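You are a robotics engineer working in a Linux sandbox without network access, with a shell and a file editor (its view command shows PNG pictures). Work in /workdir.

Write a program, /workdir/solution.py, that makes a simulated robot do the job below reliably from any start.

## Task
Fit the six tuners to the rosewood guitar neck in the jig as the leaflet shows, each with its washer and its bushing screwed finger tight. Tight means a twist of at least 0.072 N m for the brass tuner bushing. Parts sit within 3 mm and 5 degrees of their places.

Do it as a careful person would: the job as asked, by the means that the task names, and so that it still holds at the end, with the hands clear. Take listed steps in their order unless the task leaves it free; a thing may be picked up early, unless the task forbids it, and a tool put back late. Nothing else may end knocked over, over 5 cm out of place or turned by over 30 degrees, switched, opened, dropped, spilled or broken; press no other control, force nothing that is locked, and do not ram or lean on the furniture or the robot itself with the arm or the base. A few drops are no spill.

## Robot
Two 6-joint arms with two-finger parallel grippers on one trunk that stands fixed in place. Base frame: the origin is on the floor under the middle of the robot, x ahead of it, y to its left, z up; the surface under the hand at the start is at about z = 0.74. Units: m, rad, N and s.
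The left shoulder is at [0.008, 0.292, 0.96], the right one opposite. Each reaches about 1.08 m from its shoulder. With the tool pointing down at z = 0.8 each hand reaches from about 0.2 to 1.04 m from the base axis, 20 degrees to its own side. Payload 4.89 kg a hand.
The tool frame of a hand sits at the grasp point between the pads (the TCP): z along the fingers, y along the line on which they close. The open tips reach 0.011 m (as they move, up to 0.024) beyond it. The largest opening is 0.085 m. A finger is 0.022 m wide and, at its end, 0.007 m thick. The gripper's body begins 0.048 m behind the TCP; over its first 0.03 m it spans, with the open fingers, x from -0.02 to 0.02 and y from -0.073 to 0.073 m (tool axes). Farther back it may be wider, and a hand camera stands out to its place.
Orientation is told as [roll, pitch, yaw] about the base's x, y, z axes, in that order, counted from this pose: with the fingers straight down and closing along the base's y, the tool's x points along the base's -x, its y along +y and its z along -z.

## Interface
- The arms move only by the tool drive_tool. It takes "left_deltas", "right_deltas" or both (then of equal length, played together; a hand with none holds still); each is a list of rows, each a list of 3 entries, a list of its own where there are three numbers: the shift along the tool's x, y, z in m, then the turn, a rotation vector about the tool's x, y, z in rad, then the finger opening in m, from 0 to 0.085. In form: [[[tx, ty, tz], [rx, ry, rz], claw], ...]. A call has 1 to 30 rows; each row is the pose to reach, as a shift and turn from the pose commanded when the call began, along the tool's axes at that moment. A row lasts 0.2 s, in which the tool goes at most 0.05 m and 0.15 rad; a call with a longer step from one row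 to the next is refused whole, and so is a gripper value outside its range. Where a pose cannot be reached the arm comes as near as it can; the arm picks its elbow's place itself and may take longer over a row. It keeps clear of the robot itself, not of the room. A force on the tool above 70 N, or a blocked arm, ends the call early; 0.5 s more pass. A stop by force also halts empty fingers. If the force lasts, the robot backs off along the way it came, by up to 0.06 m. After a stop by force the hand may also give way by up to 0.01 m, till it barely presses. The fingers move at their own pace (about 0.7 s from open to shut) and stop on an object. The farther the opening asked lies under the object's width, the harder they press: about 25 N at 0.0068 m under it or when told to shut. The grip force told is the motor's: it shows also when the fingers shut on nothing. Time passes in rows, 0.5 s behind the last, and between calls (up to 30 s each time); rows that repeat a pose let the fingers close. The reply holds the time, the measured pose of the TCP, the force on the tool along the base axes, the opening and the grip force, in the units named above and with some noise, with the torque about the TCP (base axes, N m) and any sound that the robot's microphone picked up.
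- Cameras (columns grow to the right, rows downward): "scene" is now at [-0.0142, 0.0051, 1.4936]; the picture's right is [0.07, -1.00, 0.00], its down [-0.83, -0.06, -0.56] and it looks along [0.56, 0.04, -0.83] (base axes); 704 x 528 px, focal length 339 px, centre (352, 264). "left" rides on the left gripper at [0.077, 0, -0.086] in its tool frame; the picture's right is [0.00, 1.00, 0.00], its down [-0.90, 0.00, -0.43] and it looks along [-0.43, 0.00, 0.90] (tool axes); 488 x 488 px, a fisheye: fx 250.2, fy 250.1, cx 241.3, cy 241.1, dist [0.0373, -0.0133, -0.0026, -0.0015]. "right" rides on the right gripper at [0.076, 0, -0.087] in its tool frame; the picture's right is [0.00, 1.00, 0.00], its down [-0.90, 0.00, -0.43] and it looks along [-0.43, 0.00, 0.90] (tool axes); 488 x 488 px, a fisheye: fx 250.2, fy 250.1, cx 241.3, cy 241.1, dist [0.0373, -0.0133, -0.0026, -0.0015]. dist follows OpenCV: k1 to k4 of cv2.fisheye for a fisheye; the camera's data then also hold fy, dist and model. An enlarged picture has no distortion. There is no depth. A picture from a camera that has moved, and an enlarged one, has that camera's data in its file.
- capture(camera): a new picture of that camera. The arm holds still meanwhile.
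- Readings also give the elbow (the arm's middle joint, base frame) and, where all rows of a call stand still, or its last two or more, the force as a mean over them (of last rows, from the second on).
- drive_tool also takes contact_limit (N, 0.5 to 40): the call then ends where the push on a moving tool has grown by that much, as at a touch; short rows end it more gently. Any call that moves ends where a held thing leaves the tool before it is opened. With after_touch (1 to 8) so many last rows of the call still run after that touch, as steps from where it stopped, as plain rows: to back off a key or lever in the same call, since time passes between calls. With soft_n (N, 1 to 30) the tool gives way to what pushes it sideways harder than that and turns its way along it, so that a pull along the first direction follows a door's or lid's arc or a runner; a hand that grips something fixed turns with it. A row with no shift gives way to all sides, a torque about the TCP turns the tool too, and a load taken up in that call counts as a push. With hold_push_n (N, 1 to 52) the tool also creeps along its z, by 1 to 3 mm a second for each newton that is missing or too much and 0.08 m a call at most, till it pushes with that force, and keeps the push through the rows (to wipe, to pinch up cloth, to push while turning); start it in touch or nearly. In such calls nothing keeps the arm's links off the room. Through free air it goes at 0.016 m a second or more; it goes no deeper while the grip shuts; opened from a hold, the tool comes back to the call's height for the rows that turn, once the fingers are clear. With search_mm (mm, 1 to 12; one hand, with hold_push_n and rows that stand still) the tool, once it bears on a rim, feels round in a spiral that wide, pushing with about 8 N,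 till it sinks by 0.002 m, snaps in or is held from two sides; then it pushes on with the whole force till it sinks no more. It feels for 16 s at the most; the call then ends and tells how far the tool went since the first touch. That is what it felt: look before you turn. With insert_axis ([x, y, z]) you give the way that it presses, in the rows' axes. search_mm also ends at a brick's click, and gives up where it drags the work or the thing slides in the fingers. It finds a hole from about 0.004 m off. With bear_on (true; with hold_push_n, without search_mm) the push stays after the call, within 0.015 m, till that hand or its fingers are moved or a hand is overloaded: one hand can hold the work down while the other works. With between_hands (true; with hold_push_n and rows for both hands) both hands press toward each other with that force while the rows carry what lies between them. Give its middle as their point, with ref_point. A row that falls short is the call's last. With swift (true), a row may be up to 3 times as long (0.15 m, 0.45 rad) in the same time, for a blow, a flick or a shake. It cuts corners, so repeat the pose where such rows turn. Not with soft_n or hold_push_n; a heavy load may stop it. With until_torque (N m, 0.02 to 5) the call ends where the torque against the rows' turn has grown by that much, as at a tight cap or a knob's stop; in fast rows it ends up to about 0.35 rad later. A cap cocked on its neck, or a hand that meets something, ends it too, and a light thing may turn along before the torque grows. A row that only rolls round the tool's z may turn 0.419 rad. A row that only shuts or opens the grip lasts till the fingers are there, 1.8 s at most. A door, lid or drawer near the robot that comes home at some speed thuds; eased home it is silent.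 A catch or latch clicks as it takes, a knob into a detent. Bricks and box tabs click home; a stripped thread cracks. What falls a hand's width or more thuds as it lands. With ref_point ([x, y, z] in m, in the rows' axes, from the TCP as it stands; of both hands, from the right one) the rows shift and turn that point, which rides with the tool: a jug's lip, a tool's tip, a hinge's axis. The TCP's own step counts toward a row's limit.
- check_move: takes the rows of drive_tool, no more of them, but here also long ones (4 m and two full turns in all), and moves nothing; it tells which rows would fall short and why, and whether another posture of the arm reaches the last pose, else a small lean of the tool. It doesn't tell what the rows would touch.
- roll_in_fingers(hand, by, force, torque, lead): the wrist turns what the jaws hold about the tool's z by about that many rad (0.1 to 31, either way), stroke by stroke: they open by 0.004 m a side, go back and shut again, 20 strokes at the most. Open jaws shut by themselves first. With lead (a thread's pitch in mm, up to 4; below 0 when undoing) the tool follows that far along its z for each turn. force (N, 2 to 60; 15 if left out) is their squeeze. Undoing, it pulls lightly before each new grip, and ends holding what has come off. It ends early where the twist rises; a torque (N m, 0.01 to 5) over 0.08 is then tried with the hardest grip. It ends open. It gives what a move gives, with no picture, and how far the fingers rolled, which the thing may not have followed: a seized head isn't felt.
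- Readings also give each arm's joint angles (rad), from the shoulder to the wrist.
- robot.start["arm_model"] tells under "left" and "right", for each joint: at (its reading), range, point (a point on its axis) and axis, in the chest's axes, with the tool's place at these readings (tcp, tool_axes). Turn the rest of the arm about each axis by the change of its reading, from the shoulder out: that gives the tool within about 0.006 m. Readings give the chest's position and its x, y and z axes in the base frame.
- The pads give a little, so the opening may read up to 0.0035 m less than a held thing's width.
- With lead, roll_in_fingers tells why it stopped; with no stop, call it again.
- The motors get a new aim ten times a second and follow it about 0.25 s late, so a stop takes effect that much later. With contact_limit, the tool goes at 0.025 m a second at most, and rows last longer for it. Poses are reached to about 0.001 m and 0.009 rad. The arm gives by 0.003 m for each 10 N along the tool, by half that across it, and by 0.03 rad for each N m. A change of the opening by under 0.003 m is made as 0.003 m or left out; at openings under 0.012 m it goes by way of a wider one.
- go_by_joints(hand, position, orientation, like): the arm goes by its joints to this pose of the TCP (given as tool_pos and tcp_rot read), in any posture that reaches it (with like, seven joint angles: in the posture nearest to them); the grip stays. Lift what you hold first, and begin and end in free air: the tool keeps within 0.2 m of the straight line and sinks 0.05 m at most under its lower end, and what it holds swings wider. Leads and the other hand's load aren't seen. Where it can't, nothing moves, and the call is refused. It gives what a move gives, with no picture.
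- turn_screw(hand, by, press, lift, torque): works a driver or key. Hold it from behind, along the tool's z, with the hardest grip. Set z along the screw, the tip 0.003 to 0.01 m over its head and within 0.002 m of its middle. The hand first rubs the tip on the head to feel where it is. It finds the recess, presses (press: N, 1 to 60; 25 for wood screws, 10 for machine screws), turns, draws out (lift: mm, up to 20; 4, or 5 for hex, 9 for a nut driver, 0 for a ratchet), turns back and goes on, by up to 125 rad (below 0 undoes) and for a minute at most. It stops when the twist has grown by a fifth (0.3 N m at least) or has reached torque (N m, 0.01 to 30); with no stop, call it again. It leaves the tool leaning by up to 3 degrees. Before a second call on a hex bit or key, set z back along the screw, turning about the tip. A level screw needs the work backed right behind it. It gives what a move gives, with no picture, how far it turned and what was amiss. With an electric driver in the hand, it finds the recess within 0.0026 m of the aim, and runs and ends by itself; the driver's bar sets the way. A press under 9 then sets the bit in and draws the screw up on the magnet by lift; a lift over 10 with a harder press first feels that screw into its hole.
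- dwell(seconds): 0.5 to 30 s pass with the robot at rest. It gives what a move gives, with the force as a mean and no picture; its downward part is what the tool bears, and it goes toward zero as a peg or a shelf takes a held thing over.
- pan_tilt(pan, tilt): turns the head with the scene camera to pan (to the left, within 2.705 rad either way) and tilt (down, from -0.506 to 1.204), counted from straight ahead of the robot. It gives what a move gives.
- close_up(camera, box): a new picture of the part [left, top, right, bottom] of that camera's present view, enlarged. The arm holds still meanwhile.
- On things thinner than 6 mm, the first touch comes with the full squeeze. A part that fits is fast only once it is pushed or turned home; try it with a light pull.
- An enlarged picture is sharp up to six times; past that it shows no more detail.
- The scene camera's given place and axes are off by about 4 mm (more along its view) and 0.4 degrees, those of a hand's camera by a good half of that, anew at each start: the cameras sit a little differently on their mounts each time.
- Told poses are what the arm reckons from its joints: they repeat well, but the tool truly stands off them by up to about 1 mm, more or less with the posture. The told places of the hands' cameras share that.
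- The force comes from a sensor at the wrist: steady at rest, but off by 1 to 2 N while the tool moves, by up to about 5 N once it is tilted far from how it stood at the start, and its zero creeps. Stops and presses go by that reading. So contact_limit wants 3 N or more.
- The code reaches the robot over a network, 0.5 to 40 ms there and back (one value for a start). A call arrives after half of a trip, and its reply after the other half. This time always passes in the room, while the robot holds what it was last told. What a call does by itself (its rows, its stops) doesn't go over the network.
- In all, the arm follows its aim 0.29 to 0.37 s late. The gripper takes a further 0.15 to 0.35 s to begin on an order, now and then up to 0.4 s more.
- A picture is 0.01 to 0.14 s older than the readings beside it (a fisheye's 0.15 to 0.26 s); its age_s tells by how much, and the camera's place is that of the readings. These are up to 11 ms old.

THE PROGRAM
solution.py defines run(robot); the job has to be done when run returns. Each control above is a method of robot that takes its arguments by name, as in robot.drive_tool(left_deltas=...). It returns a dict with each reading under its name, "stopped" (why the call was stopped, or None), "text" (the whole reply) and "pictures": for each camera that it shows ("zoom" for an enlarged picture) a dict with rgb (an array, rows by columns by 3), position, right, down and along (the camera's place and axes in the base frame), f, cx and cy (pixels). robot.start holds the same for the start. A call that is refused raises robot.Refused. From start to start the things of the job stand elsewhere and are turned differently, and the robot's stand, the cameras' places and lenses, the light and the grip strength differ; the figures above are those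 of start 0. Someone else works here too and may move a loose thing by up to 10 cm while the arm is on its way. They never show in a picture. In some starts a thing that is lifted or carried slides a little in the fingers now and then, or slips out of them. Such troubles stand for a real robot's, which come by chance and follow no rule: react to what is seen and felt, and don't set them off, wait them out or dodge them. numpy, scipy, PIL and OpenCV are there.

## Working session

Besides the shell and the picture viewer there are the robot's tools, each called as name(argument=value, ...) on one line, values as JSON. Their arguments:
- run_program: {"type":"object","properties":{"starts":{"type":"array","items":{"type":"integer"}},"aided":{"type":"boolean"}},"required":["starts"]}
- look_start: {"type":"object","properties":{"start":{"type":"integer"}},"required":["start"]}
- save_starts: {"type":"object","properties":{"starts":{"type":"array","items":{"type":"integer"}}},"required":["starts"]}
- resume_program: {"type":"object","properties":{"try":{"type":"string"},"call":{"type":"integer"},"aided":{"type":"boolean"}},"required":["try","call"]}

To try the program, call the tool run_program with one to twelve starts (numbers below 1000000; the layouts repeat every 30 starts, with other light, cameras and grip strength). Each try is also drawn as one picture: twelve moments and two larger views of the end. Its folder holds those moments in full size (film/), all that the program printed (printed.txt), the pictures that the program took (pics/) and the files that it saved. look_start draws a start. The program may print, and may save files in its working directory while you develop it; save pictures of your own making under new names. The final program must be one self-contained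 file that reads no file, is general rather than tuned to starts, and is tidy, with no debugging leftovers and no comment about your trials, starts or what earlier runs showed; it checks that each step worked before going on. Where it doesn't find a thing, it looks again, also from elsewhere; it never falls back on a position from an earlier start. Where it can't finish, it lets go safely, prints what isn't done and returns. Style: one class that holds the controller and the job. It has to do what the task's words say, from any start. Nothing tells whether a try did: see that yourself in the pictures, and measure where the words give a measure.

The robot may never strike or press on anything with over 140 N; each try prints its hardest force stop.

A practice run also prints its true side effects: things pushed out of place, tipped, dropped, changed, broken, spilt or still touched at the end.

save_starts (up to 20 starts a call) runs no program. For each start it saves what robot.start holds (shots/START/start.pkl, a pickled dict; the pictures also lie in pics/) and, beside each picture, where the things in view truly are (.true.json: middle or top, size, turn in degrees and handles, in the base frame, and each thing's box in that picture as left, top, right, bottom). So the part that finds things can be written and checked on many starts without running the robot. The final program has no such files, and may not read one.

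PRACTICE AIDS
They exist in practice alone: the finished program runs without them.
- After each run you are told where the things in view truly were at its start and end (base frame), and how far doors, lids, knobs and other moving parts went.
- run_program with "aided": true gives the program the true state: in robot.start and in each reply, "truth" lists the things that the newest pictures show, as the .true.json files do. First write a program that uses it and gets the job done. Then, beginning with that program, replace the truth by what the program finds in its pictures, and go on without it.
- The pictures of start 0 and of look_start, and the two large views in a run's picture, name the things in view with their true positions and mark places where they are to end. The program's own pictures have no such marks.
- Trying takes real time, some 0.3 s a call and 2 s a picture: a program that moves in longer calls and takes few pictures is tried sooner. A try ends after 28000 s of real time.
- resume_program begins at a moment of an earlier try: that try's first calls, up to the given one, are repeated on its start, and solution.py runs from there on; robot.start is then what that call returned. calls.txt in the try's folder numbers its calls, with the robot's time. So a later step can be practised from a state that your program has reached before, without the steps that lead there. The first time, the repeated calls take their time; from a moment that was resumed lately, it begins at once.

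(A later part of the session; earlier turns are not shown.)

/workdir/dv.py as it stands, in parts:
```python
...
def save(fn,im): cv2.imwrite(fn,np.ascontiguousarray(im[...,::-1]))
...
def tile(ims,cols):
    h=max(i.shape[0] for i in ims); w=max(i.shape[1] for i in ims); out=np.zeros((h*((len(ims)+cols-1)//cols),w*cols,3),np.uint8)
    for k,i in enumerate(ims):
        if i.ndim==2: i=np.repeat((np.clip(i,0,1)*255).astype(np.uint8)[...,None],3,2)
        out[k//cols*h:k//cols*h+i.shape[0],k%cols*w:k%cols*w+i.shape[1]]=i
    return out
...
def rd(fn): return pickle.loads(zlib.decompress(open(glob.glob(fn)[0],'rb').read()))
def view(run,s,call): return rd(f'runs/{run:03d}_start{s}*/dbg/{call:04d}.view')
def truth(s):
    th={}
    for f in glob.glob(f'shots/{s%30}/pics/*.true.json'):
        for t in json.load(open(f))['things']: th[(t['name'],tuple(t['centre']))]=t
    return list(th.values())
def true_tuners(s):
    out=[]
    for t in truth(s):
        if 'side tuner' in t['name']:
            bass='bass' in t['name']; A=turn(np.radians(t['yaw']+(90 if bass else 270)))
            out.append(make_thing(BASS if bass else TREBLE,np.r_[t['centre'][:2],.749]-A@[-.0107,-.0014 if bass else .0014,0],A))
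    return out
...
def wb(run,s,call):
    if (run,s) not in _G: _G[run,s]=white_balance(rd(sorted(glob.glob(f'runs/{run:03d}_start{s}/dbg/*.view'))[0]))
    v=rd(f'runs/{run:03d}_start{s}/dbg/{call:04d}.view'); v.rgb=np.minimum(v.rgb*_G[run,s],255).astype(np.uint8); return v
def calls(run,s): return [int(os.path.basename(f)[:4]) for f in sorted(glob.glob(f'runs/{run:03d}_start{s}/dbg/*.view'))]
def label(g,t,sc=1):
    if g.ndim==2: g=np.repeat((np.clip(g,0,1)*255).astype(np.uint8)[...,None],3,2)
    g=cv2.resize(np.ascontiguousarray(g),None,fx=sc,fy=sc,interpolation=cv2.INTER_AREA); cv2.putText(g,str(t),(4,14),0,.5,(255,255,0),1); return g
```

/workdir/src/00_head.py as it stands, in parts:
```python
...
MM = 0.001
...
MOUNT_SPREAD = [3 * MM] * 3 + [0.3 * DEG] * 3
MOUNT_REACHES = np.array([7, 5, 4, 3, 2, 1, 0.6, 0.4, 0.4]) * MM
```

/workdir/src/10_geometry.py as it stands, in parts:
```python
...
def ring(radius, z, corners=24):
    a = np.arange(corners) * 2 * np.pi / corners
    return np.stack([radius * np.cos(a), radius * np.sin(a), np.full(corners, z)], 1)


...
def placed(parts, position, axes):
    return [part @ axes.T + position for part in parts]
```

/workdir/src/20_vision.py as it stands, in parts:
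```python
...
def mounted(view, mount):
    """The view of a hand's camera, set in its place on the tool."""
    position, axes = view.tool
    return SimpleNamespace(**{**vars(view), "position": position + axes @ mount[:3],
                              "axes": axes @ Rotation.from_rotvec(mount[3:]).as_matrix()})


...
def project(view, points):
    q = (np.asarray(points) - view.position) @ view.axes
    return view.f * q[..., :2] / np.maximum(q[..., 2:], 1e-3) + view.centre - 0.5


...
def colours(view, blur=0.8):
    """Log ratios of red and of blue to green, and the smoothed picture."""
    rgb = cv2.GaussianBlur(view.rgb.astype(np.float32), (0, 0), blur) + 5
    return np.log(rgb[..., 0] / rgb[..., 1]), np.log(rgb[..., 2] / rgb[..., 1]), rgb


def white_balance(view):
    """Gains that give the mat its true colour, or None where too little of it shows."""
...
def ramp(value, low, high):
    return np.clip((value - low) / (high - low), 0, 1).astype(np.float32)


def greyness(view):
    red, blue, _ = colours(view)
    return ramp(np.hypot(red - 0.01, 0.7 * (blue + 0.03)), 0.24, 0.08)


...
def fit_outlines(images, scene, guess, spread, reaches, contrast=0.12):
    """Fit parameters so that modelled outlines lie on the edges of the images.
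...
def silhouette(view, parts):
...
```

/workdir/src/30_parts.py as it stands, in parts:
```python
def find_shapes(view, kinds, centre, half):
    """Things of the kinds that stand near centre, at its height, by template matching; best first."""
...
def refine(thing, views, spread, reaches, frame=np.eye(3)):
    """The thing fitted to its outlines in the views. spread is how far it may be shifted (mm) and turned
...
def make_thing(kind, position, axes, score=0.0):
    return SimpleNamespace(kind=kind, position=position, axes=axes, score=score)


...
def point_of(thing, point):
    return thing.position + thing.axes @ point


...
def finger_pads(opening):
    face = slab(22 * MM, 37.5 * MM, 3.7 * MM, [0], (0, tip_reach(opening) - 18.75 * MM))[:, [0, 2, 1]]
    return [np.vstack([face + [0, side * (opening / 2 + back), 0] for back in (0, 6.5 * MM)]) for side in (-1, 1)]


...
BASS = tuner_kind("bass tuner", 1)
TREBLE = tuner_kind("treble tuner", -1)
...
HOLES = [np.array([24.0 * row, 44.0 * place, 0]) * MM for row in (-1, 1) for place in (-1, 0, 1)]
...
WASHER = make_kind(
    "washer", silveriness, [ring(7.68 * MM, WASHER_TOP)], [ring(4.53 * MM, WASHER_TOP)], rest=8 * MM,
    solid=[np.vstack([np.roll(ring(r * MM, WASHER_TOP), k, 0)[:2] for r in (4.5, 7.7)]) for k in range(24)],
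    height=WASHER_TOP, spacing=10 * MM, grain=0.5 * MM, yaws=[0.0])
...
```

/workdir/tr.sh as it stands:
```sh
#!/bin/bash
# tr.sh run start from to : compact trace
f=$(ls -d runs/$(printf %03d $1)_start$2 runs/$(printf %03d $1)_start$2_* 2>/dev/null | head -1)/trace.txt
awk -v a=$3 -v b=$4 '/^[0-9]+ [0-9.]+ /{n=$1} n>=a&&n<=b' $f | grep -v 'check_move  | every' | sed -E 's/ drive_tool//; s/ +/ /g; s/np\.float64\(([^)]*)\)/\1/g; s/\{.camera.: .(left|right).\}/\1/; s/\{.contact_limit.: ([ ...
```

```bash
cd /workdir && ./tr.sh 28 8 771 782 330 | grep -v -E '^T| fit |close_up|check_move' | sed -E 's/ M\[[^]]*\]//' ; ./tr.sh 28 8 895 896 330 | grep -v -E '^T| fit |close_up|check_move' | sed -E 's/ M\[[^]]*\]//'; python3 - <<'EOF'
from dv import *
ims=[]
for s,cs in ((8,(525,529,539,740,745,548)),):
    for c in cs:
        c=min(calls(28,s),key=lambda k:abs(k-c)); ims.append(label(wb(28,s,c).rgb,f'{s}/{c}',.5))
save('v/a.png',tile(ims,6))
EOF
```

```text
771 1172.5 l [ 382. 369.5 774.8 -1401. -785. 0. ] w13.9 g25.2 F[-0.3, 0.8, 0.1] 
772 1173.8 l [ 382. 369.5 774.9 -1401. -785. 0. ] w13.9 g25.5 F[-0.1, 1.0, 0.2] 
773 1175.3 l [ 382. 369.3 804.4 -1401. -785. 0. ] w13.9 g25.7 F[-0.2, 0.8, -0.3] 
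774 1176.4 l [ 381.9 369.5 864.5 -1403. -786. 0. ] w13.9 g26.1 F[0.0, 0.8, 0.0] 
775 1178.3 l [ 386.8 334.1 862.3 -925. -569. 2. ] w13.9 g25.4 F[0.3, 1.0, 0.1] | left hand out of reach, approached as far as the arm can: row 6 (row 6: the arm would meet the robot's body; short by 0.008 m and 0.105 rad)
>> TROUBLE the left arm was stopped on its way
776 1179.2 l [ 386.7 334.1 862.2 -925. -571. 2. ] w13.9 g26.0 F[0.3, 0.9, 0.2] | left hand out of reach, approached as far as the arm can: row 1 (row 1: the arm would meet the robot's body; short by 0.003 m and 0.0 rad)
777 1180.9 l [ 381.9 369.8 862.1 -1396. -787. -7. ] w13.9 g25.5 F[-0.2, 0.6, -0.4] 
778 1185.6 CL4 l [ 381.9 369.5 786.6 -1396. -787. -7. ] w13.9 g25.9 F[-0.1, 0.8, 0.0] 
779 1186.7 CL4 l [ 382. 369.4 778.9 -1396. -787. -7. ] w13.9 g25.9 F[0.2, 0.9, 0.3] 
780 1188.0 l [ 382.1 369.2 778.4 -1396. -787. -7. ] w24.0 g0.0 F[0.2, 0.6, 0.3] 
781 1189.3 l [ 382.1 369.2 778.4 -1396. -787. -7. ] w24.0 g0.3 F[-0.1, 0.6, 0.4] 
782 1191.0 l [ 382. 369.6 862.5 -1396. -786. -5. ] w24.0 g0.0 F[0.3, 0.9, -0.3] 
== checkpoint 782 ('set_bushing', (3,))
895 1333.6 l [ 380.3 370.4 864.8 -1381. -786. -6. ] w13.9 g26.1 F[-0.3, 0.5, 0.2] 
896 1335.5 l [ 385. 336.4 862.4 -933. -579. -5. ] w13.9 g26.4 F[-0.2, 0.6, 0.2] | left hand out of reach, approached as far as the arm can: row 6 (row 6: the arm would meet the robot's body; short by 0.009 m and 0.122 rad)
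>> TROUBLE the left arm was stopped on its way
```

View /workdir/v/a.png

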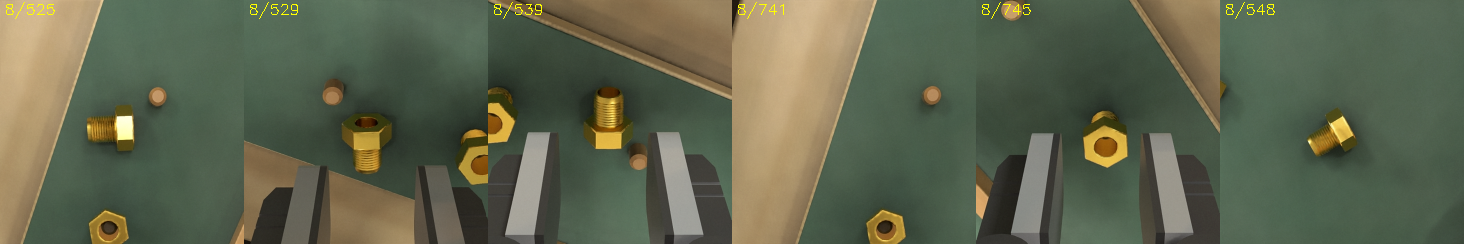

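```bash
cd /workdir && cat > t.py <<'EOF'
from dv import *
import time
def chrome(view):
    red, blue, rgb = colours(view, 0.6)
    grey = ramp(np.hypot(red - 0.01, 0.7 * (blue + 0.05)), 0.2, 0.09)
    return grey
def chrome2(view):
    red, blue, rgb = colours(view, 0.6)
    grey = ramp(np.hypot(red - 0.01, 0.7 * (blue + 0.05)), 0.15, 0.06)
    return grey
tints={'grey':greyness,'silver':silveriness,'chrome':chrome,'chrome2':chrome2}
res={k:{'tile':[],'close':[]} for k in tints}
for s in (1,3,4,9,10,11,13,17,20,21):
    T=true_tuners(s)
    n={'tile':0,'close':0}
    for c in calls(28,s)[9:60]:
        v=wb(28,s,c); h=v.position[2]-.749
        if h<.16 or v.axes[2,2]>-.85: continue
        mode='tile' if h>.27 else 'close'
        g=greyness(v)
        for t in T:
            uv=project(v,[point_of(t,[0,0,.01]),point_of(t,[-.025,-.004*(1 if t.kind is BASS else -1),.01])]).round().astype(int)
            if uv.min()<30 or uv.max()>450 or min(g[b-1:b+2,a-1:a+2].mean() for a,b in uv)<.6 or n[mode]>=7: continue
            n[mode]+=1
            for name,f in tints.items():
                img=f(v); BASS.tint=TREBLE.tint=lambda v,img=img: img; BASS.least=.2
                b=[(find_shapes(v,[k],t.position,.02) or [make_thing(k,t.position+1,np.eye(3))])[0] for k in (BASS,TREBLE)]
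                if t.kind is TREBLE: b=b[::-1]
                ok=np.linalg.norm(b[0].position-t.position)<.005
                r=[refine(x,[v],(2,2,0,0,0,8),(2,1.5,1,.5)).score if x.score else 0 for x in b] if mode=='close' else [0,0]
                res[name][mode].append([ok,b[0].score,b[0].score-b[1].score,r[0],r[0]-r[1]])
for k in res:
    for m in res[k]:
        a=np.array(res[k][m],float); print(k,m,len(a),'ok',a[:,0].mean().round(2),*[np.percentile(a[:,j],[0,5,50]).round(2) for j in (1,2,3,4)])
EOF
time python3 t.py
```

```text
grey tile 68 ok 1.0 [0.63 0.67 0.79] [0.02 0.02 0.06] [0. 0. 0.] [0. 0. 0.]
grey close 70 ok 1.0 [0.58 0.65 0.84] [0.02 0.05 0.08] [0.55 0.63 0.85] [0.12 0.28 0.46]
silver tile 68 ok 1.0 [0.66 0.7  0.79] [0.07 0.07 0.09] [0. 0. 0.] [0. 0. 0.]
silver close 70 ok 0.97 [0.49 0.53 0.74] [0.01 0.04 0.06] [0.   0.59 0.78] [0.   0.17 0.4 ]
chrome tile 68 ok 1.0 [0.69 0.75 0.86] [0.03 0.03 0.07] [0. 0. 0.] [0. 0. 0.]
chrome close 70 ok 1.0 [0.6  0.68 0.88] [0.02 0.06 0.09] [0.52 0.58 0.87] [0.16 0.26 0.53]
chrome2 tile 68 ok 1.0 [0.82 0.86 0.9 ] [0.06 0.06 0.09] [0. 0. 0.] [0. 0. 0.]
chrome2 close 70 ok 1.0 [0.56 0.67 0.87] [0.03 0.06 0.1 ] [0.64 0.75 0.94] [0.33 0.42 0.6 ]
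real	0m43.067s
user	0m42.653s
sys	0m0.480s
```

```bash
cd /workdir && cat > t.py <<'EOF'
from dv import *
import re
def chrome2(view):
    red, blue, rgb = colours(view, 0.6)
    return ramp(np.hypot(red - 0.01, 0.7 * (blue + 0.05)), 0.15, 0.06)
def silver2(view):
    grey, light = chrome2(view), colours(view, 0.6)[2].mean(-1)
    return grey * ramp(light / (cv2.dilate(light * grey, np.ones((13, 13), np.uint8)) + 1), 0.35, 0.8)
tints={'silver':silveriness,'chrome2':chrome2,'silver2':silver2}
res={k:{} for k in tints}
for s in (1,2,3,8,13,17,20,21):
    W=[np.array([*t['centre'][:2],.757]) for t in truth(s) if 'washer' in t['name']]
    L=open(f'runs/028_start{s}/trace.txt').read()
    a=int(re.search(r"checkpoint (\d+) \('fit_washer', \(0",L)[1]); m=re.search(r"checkpoint (\d+) \('set_bushing', \(0",L); b=int(m[1]) if m else 9999
    P=W[0]+[.093,.203,0]; P[2]=.7982; posts=[P+h+[0,.002,0] for h in HOLES]
    for c in calls(28,s):
        if not a<c<=b: continue
        v=wb(28,s,c); h=v.position[2]-.749; g=greyness(v)
        for w,mode in [(w,'tile' if h>.27 else 'close' if h>.18 else 'hover') for w in W]+[(p,'post') for p in posts]:
            uv=project(v,ring(.006,.0016,8)+w).round().astype(int)
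            if uv.min()<20 or uv.max()>460 or np.median(g[uv[:,1],uv[:,0]])<.7 or silhouette(v,v.hand)[uv[:,1],uv[:,0]].any(): continue
            for name,f in tints.items():
                img=f(v); WASHER.tint=lambda v,img=img: img; WASHER.least=.1
                x=find_shapes(v,[WASHER],w,.005)
                if not x: res[name].setdefault(mode,[]).append([0,0,0]); continue
                r=refine(x[0],[v],(2,2,0,0,0,0),(2,1.5,1,.5))
                res[name].setdefault(mode,[]).append([x[0].score,r.score,np.linalg.norm(r.position-w)*1000])
for k in res:
    for m in res[k]:
        a=np.array(res[k][m],float); print(k,m,len(a),*[np.percentile(a[:,j],[0,5,50,95]).round(2) for j in (0,1,2)])
for s in (1,2,3,4,8,9,10,11,13,17,20,21):
    cs=[c for c in calls(28,s) if 36<c<48][:2]; views=[rd(f'runs/028_start{s}/dbg/{c:04d}.view') for c in cs]
    G=[white_balance(v) for v in views]; out=[]
    for v,g in zip(views,G): v.rgb=np.minimum(v.rgb*(g if g is not None else 1),255).astype(np.uint8)
    p,A=views[0].tool; m0=np.r_[(views[0].position-p)@A,Rotation.from_matrix(A.T@views[0].axes).as_rotvec()]
    def scene(x): return [(mounted(view, x[:6]), placed(finger_pads(view.opening + x[6]), *view.tool), view.hand[2:]) for view in views]
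    for f in (greyness,chrome2):
        x,sh=fit_outlines([f(v) for v in views],scene,[*m0,0],MOUNT_SPREAD+[.3*MM],MOUNT_REACHES); out+=[((x[:3]-m0[:3])*1000).round(1),np.round(sh,2)]
    print(s,[g is not None for g in G],*out)
EOF
time python3 t.py
```

```text
silver tile 45 [0.67 0.72 0.81 0.83] [0.51 0.57 1.   1.  ] [0.07 0.13 0.49 1.61]
silver close 51 [0.73 0.75 0.79 0.85] [1. 1. 1. 1.] [0.08 0.16 0.35 0.79]
silver hover 51 [0.74 0.75 0.8  0.85] [1. 1. 1. 1.] [0.04 0.08 0.32 0.61]
silver post 53 [0.57 0.61 0.71 0.73] [0.57 0.83 0.87 0.92] [0.13 0.4  0.88 1.68]
chrome2 tile 45 [0.58 0.66 0.79 0.84] [0.44 0.48 0.79 1.  ] [0.11 0.13 0.76 1.63]
chrome2 close 51 [0.84 0.85 0.89 0.91] [0.68 0.69 0.91 1.  ] [0.09 0.12 0.33 0.93]
chrome2 hover 51 [0.84 0.84 0.86 0.9 ] [0.99 0.99 1.   1.  ] [0.03 0.08 0.34 0.61]
chrome2 post 53 [0.68 0.69 0.72 0.74] [0.54 0.7  0.82 0.88] [0.13 0.43 0.89 1.65]
silver2 tile 45 [0.73 0.78 0.82 0.85] [0.55 0.64 1.   1.  ] [0.1  0.14 0.51 1.45]
silver2 close 51 [0.82 0.83 0.86 0.88] [1. 1. 1. 1.] [0.08 0.16 0.36 0.8 ]
silver2 hover 51 [0.82 0.82 0.84 0.87] [1. 1. 1. 1.] [0.03 0.08 0.32 0.61]
silver2 post 53 [0.69 0.7  0.72 0.74] [0.82 0.83 0.88 0.92] [0.13 0.42 0.87 1.67]
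1 [True, True] [-0.8 -4.3  0.3] [0.96 0.97] [-1.1 -4.3  0.8] [1.   0.97]
2 [True, True] [ 1.4 -0.   0.2] [0.95 0.92] [ 1.3 -0.   0.7] [0.97 0.93]
3 [True, True] [-0.5  0.5  1.7] [1.   0.86] [-0.5  0.7  1.8] [1.   0.86]
4 [True, True] [ 2.5  0.9 -0.2] [0.9  0.86] [2.2 1.  0.5] [0.84 0.92]
8 [True, True] [ 3.3 -0.9  1. ] [0.98 1.  ] [ 2.9 -0.8  1.7] [1. 1.]
9 [True, True] [ 0.4 -2.7  0.5] [0.96 0.93] [ 0.4 -2.6  0.8] [0.97 0.92]
10 [True, True] [ 0.7 -0.4  4.2] [1.  0.9] [ 0.6 -0.3  4.8] [1.   0.88]
11 [True, True] [ 1.4 -1.  -3.3] [1.   0.35] [ 1.  -1.1 -2.4] [1.   0.33]
13 [True, True] [ 1.6 -1.   0.7] [0.92 0.24] [ 1.3 -1.1  1.3] [0.92 0.18]
17 [True, True] [-0.5 -0.8  3. ] [1.   0.88] [-0.5 -0.9  3.2] [1.   0.86]
20 [True, True] [ 0.8  1.4 -2.6] [0.93 0.05] [ 0.4  1.3 -1.8] [0.95 0.  ]
21 [True, True] [-0.5 -0.7  1.2] [0.88 0.19] [-0.8 -0.7  1.9] [0.9  0.12]
real	0m9.549s
user	0m9.374s
sys	0m0.331s
```

```bash
cd /workdir; wc -l src/*.py; cat src/00_head.py src/10_geometry.py src/20_vision.py
```

```text
   22 src/00_head.py
   67 src/10_geometry.py
  222 src/20_vision.py
  188 src/30_parts.py
  199 src/50_control.py
   70 src/55_setup.py
  153 src/60_handling.py
   39 src/65_tuners.py
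   78 src/70_neck.py
   33 src/75_washers.py
  154 src/80_bushings.py
   57 src/85_job.py
    4 src/90_run.py
 1286 total
from types import SimpleNamespace

import cv2
import numpy as np
from scipy.ndimage import gaussian_filter1d, map_coordinates
from scipy.spatial.transform import Rotation

MM = 0.001
DEG = np.pi / 180
UP = np.array([0.0, 0.0, 1.0])
LEFT, RIGHT = "left", "right"

FINGERS_DOWN = np.diag([-1.0, 1.0, -1.0])
TIP_REACH = np.array([[0, 12, 20, 30, 40, 60, 85], [24.1, 24.5, 24.3, 23.5, 22.4, 18.8, 10.9]]) * MM
TIP = 24.3 * MM * UP
WIDE = 85 * MM
WRIST_RANGE = 2.93
WRIST_OFFSET = 0.133
TABLE = 0.74
MAT_COLOUR = (-0.225, -0.185)
MOUNT_SPREAD = [3 * MM] * 3 + [0.3 * DEG] * 3
MOUNT_REACHES = np.array([7, 5, 4, 3, 2, 1, 0.6, 0.4, 0.4]) * MM
# ---------------------------------------------------------------- geometry

def turn(yaw=0.0, pitch=0.0, roll=0.0):
    return Rotation.from_euler("ZYX", [yaw, pitch, roll]).as_matrix()


def tool_axes(pose):
    """Axes of a tool pose [x, y, z, yaw, pitch, roll]; a positive pitch raises the camera."""
    return turn(*pose[3:]) @ FINGERS_DOWN


def rotation(vector):
    return Rotation.from_rotvec(vector).as_matrix()


def make_pose(position, axes, near_yaw):
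    yaw, pitch, roll = Rotation.from_matrix(axes @ FINGERS_DOWN).as_euler("ZYX")
    return np.array([*position, near_yaw + wrap(yaw - near_yaw), pitch, roll])


def pose_for(point, target, yaw, pitch=0.0):
    """The tool pose that puts a point of the tool's frame on the target."""
    return np.array([*(target - turn(yaw, pitch) @ FINGERS_DOWN @ point), yaw, pitch, 0.0])


def raised(pose, height):
    return pose + height * np.array([0, 0, 1, 0, 0, 0])


def yaw_of(axes):
    return np.arctan2(axes[1, 0], axes[0, 0])


def wrap(angle):
    return (angle + np.pi) % (2 * np.pi) - np.pi


def heading(yaw):
    return np.array([np.cos(yaw), np.sin(yaw), 0.0])


def tip_reach(opening):
    """How far the fingertips stand out beyond the TCP."""
    return float(np.interp(opening, *TIP_REACH))


def ring(radius, z, corners=24):
    a = np.arange(corners) * 2 * np.pi / corners
    return np.stack([radius * np.cos(a), radius * np.sin(a), np.full(corners, z)], 1)


def slab(length, width, rounding, heights, centre=(0.0, 0.0)):
    """Corner points of a rounded rectangle at each of the heights."""
    a = np.radians([q * 90 + d for q in range(4) for d in (1, 30, 60, 89)])
    x = np.sign(np.cos(a)) * (length / 2 - rounding) + rounding * np.cos(a) + centre[0]
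    y = np.sign(np.sin(a)) * (width / 2 - rounding) + rounding * np.sin(a) + centre[1]
    return np.vstack([np.stack([x, y, np.full(len(a), z)], 1) for z in heights])


def block(x, y, z):
    return np.array([[a, b, c] for a in x for b in y for c in z], float)


def placed(parts, position, axes):
    return [part @ axes.T + position for part in parts]


# ---------------------------------------------------------------- vision

def camera_axes(picture):
    u, _, v = np.linalg.svd(np.array([picture[k] for k in ("right", "down", "along")], float).T)
    return u @ v


def make_view(picture):
    return SimpleNamespace(
        rgb=np.asarray(picture["rgb"]), f=picture["f"], centre=np.array([picture["cx"], picture["cy"]], float),
        position=np.array(picture["position"], float), axes=camera_axes(picture), hand=[])


def mounted(view, mount):
    """The view of a hand's camera, set in its place on the tool."""
    position, axes = view.tool
    return SimpleNamespace(**{**vars(view), "position": position + axes @ mount[:3],
                              "axes": axes @ Rotation.from_rotvec(mount[3:]).as_matrix()})


def fisheye_pixels(lens, rays):
    off_axis = np.hypot(rays[..., :1], rays[..., 1:2]) + 1e-9
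    angle = np.arctan2(off_axis, rays[..., 2:])
    bent = angle * (1 + sum(k * angle ** (2 * n + 2) for n, k in enumerate(lens["dist"])))
    return rays[..., :2] / off_axis * bent * [lens["f"], lens["fy"]] + [lens["cx"], lens["cy"]]


def project(view, points):
    q = (np.asarray(points) - view.position) @ view.axes
    return view.f * q[..., :2] / np.maximum(q[..., 2:], 1e-3) + view.centre - 0.5


def on_plane(view, pixels, z):
    q = (np.asarray(pixels, float) + 0.5 - view.centre) / view.f
    rays = np.concatenate([q, np.ones_like(q[..., :1])], -1) @ view.axes.T
    return view.position + rays * (z - view.position[2]) / rays[..., 2:]


def plan_view(view, image, centre, half, step):
    """The image redrawn on the level plane through centre (rows along x, columns along y),
    and the place of each of its pixels."""
    nx, ny = (np.broadcast_to(half, 2) / step).astype(int)
    x, y = np.meshgrid(np.arange(-nx, nx + 1) * step, np.arange(-ny, ny + 1) * step, indexing="ij")
    grid = np.stack([x, y, np.zeros_like(x)], -1) + centre
    uv = project(view, grid).astype(np.float32)
    return cv2.remap(image, uv[..., 0], uv[..., 1], cv2.INTER_LINEAR), grid


def colours(view, blur=0.8):
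    """Log ratios of red and of blue to green, and the smoothed picture."""
    rgb = cv2.GaussianBlur(view.rgb.astype(np.float32), (0, 0), blur) + 5
    return np.log(rgb[..., 0] / rgb[..., 1]), np.log(rgb[..., 2] / rgb[..., 1]), rgb


def white_balance(view):
    """Gains that give the mat its true colour, or None where too little of it shows."""
    red, blue, rgb = colours(view, 1.2)
    mat = (red < -0.1) & (blue < -0.03) & (rgb[..., 1] > 40)
    if mat.mean() < 0.15:
        return None
    gains = np.exp([MAT_COLOUR[0] - np.median(red[mat]), 0, MAT_COLOUR[1] - np.median(blue[mat])])
    return gains / gains.min()


def ramp(value, low, high):
    return np.clip((value - low) / (high - low), 0, 1).astype(np.float32)


def greyness(view):
    red, blue, _ = colours(view)
    return ramp(np.hypot(red - 0.01, 0.7 * (blue + 0.03)), 0.24, 0.08)


def silveriness(view):
    """Greyness without the haze that glare spreads round a shiny thing."""
    grey, light = greyness(view), colours(view, 0.6)[2].mean(-1)
    return grey * ramp(light / (cv2.dilate(light * grey, np.ones((13, 13), np.uint8)) + 1), 0.35, 0.8)


def greenness(view):
    red, blue, _ = colours(view, 1.2)
    return ramp(red, -0.04, -0.16) * ramp(blue, 0.08, -0.02) * ramp(blue, -0.6, -0.45)


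def brassiness(view):
    """Deep yellow, with the glaring faces that adjoin it."""
    red, blue, rgb = colours(view)
    brass = ramp(blue + 0.5 * np.maximum(red, 0), -0.35, -0.75) * ramp(red, 0.75, 0.55)
    both = np.minimum(brass + ramp(rgb[..., 1], 215, 250) * ramp(red, 0.2, 0.1), 1)
    patches = cv2.connectedComponents((both > 0.3).astype(np.uint8))[1]
    share = np.bincount(patches.ravel(), brass.ravel()) / np.bincount(patches.ravel())
    return np.where(share[patches] > 0.15, both, brass)


def paintedness(view):
    rgb = colours(view)[2]
    paint = rgb[..., 0] - 2 * rgb[..., 1] + rgb[..., 2]
    return ramp(paint, 0, max(np.percentile(paint, 97), 30))


def woodiness(view):
    red, blue, _ = colours(view)
    return ramp(red - blue, 0.15, 0.45) * (1 - darkness(view))


def darkness(view):
    light = colours(view)[2].mean(-1)
    return ramp(light / np.percentile(light, 85), 0.7, 0.15)


def inside(polygon, pixels):
    """Depth of the pixels in a convex polygon that cv2.convexHull has ordered."""
    side = np.roll(polygon, -1, 0) - polygon
    inward = np.stack([-side[:, 1], side[:, 0]], 1) / (np.linalg.norm(side, axis=1)[:, None] + 1e-9)
    return (pixels @ inward.T - (polygon * inward).sum(1)).min(1)


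def outline(view, parts, hiding, spacing=5.0):
    """Samples on the visible outline of convex parts: the two corners that each lies between,
    its share of the way from the first to the second, and its outward normal."""
    corners = [project(view, part) for part in parts + hiding]
    hulls = [cv2.convexHull(c.astype(np.float32), returnPoints=False)[:, 0] for c in corners]
    samples, offset = [], 0
    for k, (uv, hull) in enumerate(zip(corners[:len(parts)], hulls)):
        after = np.roll(hull, -1)
        side = uv[after] - uv[hull]
        length = np.linalg.norm(side, axis=1) + 1e-9
        way = np.linspace(0, length.sum(), int(np.clip(length.sum() / spacing, 12, 120)), endpoint=False)
        n = np.searchsorted(np.cumsum(length), way, side="right")
        share = (way - np.cumsum(length)[n] + length[n]) / length[n]
        pixels = uv[hull[n]] + side[n] * share[:, None]
        seen = np.ones(len(n), bool)
        for j in range(len(corners)):
            if j != k:
                seen &= inside(corners[j][hulls[j]], pixels) < -2
        normal = np.stack([side[n, 1], -side[n, 0]], 1) / length[n, None]
        samples.append([a[seen] for a in (hull[n] + offset, after[n] + offset, share, normal)])
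        offset += len(uv)
    return [np.concatenate(column) for column in zip(*samples)]


def find_edges(image, pixels, normals, reach):
    """Offset along each normal at which the image falls most steeply, and that fall."""
    way = np.arange(-reach - 3, reach + 3.01, 0.5)
    spots = pixels[:, None] + way[None, :, None] * normals[:, None]
    profile = map_coordinates(image, [spots[..., 1], spots[..., 0]], order=1, cval=np.nan)
    fall = -gaussian_filter1d(profile, 2, axis=1, order=1)[:, 5:-5] * 8
    in_picture = np.isfinite(profile[:, len(way) // 2])
    fall, way = np.nan_to_num(fall), way[5:-5]
    best = (fall * (1 - 0.4 * (way / reach) ** 2))[:, 1:-1].argmax(1) + 1
    before, peak, after = (fall[np.arange(len(best)), best + d] for d in (-1, 0, 1))
    fine = np.clip(0.5 * (before - after) / np.minimum(before - 2 * peak + after, -1e-9), -1, 1)
    return way[best] + 0.5 * fine, peak, in_picture


def fit_outlines(images, scene, guess, spread, reaches, contrast=0.12):
    """Fit parameters so that modelled outlines lie on the edges of the images.

    scene(parameters) gives for each image its view, the convex parts that stand out in it and
    the parts that may hide them. spread is how far each parameter may be off its guess, and
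    reaches are the search widths of the rounds in metres. Returns the parameters and, for each
    image, the share of the outline that was found in place."""
    guess, spread = np.array(guess, float), np.array(spread, float)
    x, shares = guess.copy(), []

    def sampled(parameters, samples):
        spots = []
        for (view, parts, _), (first, second, share, _) in zip(scene(parameters), samples):
            uv = project(view, np.vstack(parts))
            spots.append(uv[first] + (uv[second] - uv[first]) * share[:, None])
        return spots

    for reach in reaches:
        sights = scene(x)
        samples = [outline(*sight) for sight in sights]
        spots = sampled(x, samples)
        offsets, weights, shares = [], [], []
        for image, (view, parts, _), sample, pixels in zip(images, sights, samples, spots):
            scale = view.f / max((np.vstack(parts).mean(0) - view.position) @ view.axes[:, 2], 0.02)
            width = max(2.5, reach * scale)
            offset, fall, in_picture = find_edges(image, pixels, sample[3], width)
            offsets.append(offset)
            weights.append(np.where(fall > contrast, 1 / (0.3 * width), 0))
            hits = (fall > contrast) & (abs(offset) < max(1.5, 0.0004 * scale))
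            shares.append(hits.sum() / max(in_picture.sum(), 0.5 * len(hits), 1))
        offsets, weights = np.concatenate(offsets), np.concatenate(weights)
        normals, spots = np.vstack([s[3] for s in samples]), np.vstack(spots)
        slopes = np.stack([((np.vstack(sampled(x + 0.01 * step, samples)) - spots) * normals).sum(1) * 100
                           for step in np.diag(spread)], 1)
        change = np.zeros(len(x))
        for _ in range(8):
            w = weights ** 2 / (1 + (weights * (offsets - slopes @ change)) ** 2) ** 2
            change = np.linalg.solve(slopes.T @ (slopes * w[:, None]) + np.eye(len(x)),
                                     slopes.T @ (w * offsets) + (guess - x) / spread)
        x = x + change * spread
    return x, shares


def find_circles(view, centre, radii, half):
    """The middle of level, concentric edges of these radii near centre, be they bright or dark."""
    step = 0.05 * MM
    light = np.sqrt(colours(view, 0.6)[2])
    plan, grid = plan_view(view, light, centre, half + max(radii) + step, step)
    slopes = np.gradient(cv2.GaussianBlur(plan, (0, 0), 1.5), axis=(0, 1))
    votes, margin = 0, int(max(radii) / step)
    for way in ring(1, 0, 48)[:, :2]:
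        along = np.linalg.norm(way[0] * slopes[0] + way[1] * slopes[1], axis=-1)
        across = np.linalg.norm(way[1] * slopes[0] - way[0] * slopes[1], axis=-1)
        edge = np.sqrt(np.maximum(along - across, 0))
        votes = votes + sum(np.roll(edge, -np.round(way * radius / step).astype(int), (0, 1)) for radius in radii)
    votes = cv2.GaussianBlur(votes, (0, 0), 1.5)[margin:-margin, margin:-margin]
    return grid[margin:-margin, margin:-margin][np.unravel_index(votes.argmax(), votes.shape)]


def silhouette(view, parts):
    mask = np.zeros(view.rgb.shape[:2], np.uint8)
    for part in parts:
        hull = cv2.convexHull(np.clip(project(view, part), -2000, 2000).astype(np.float32))
        cv2.fillConvexPoly(mask, np.round(hull * 16).astype(np.int32), 1, cv2.LINE_8, 4)
    return mask
```

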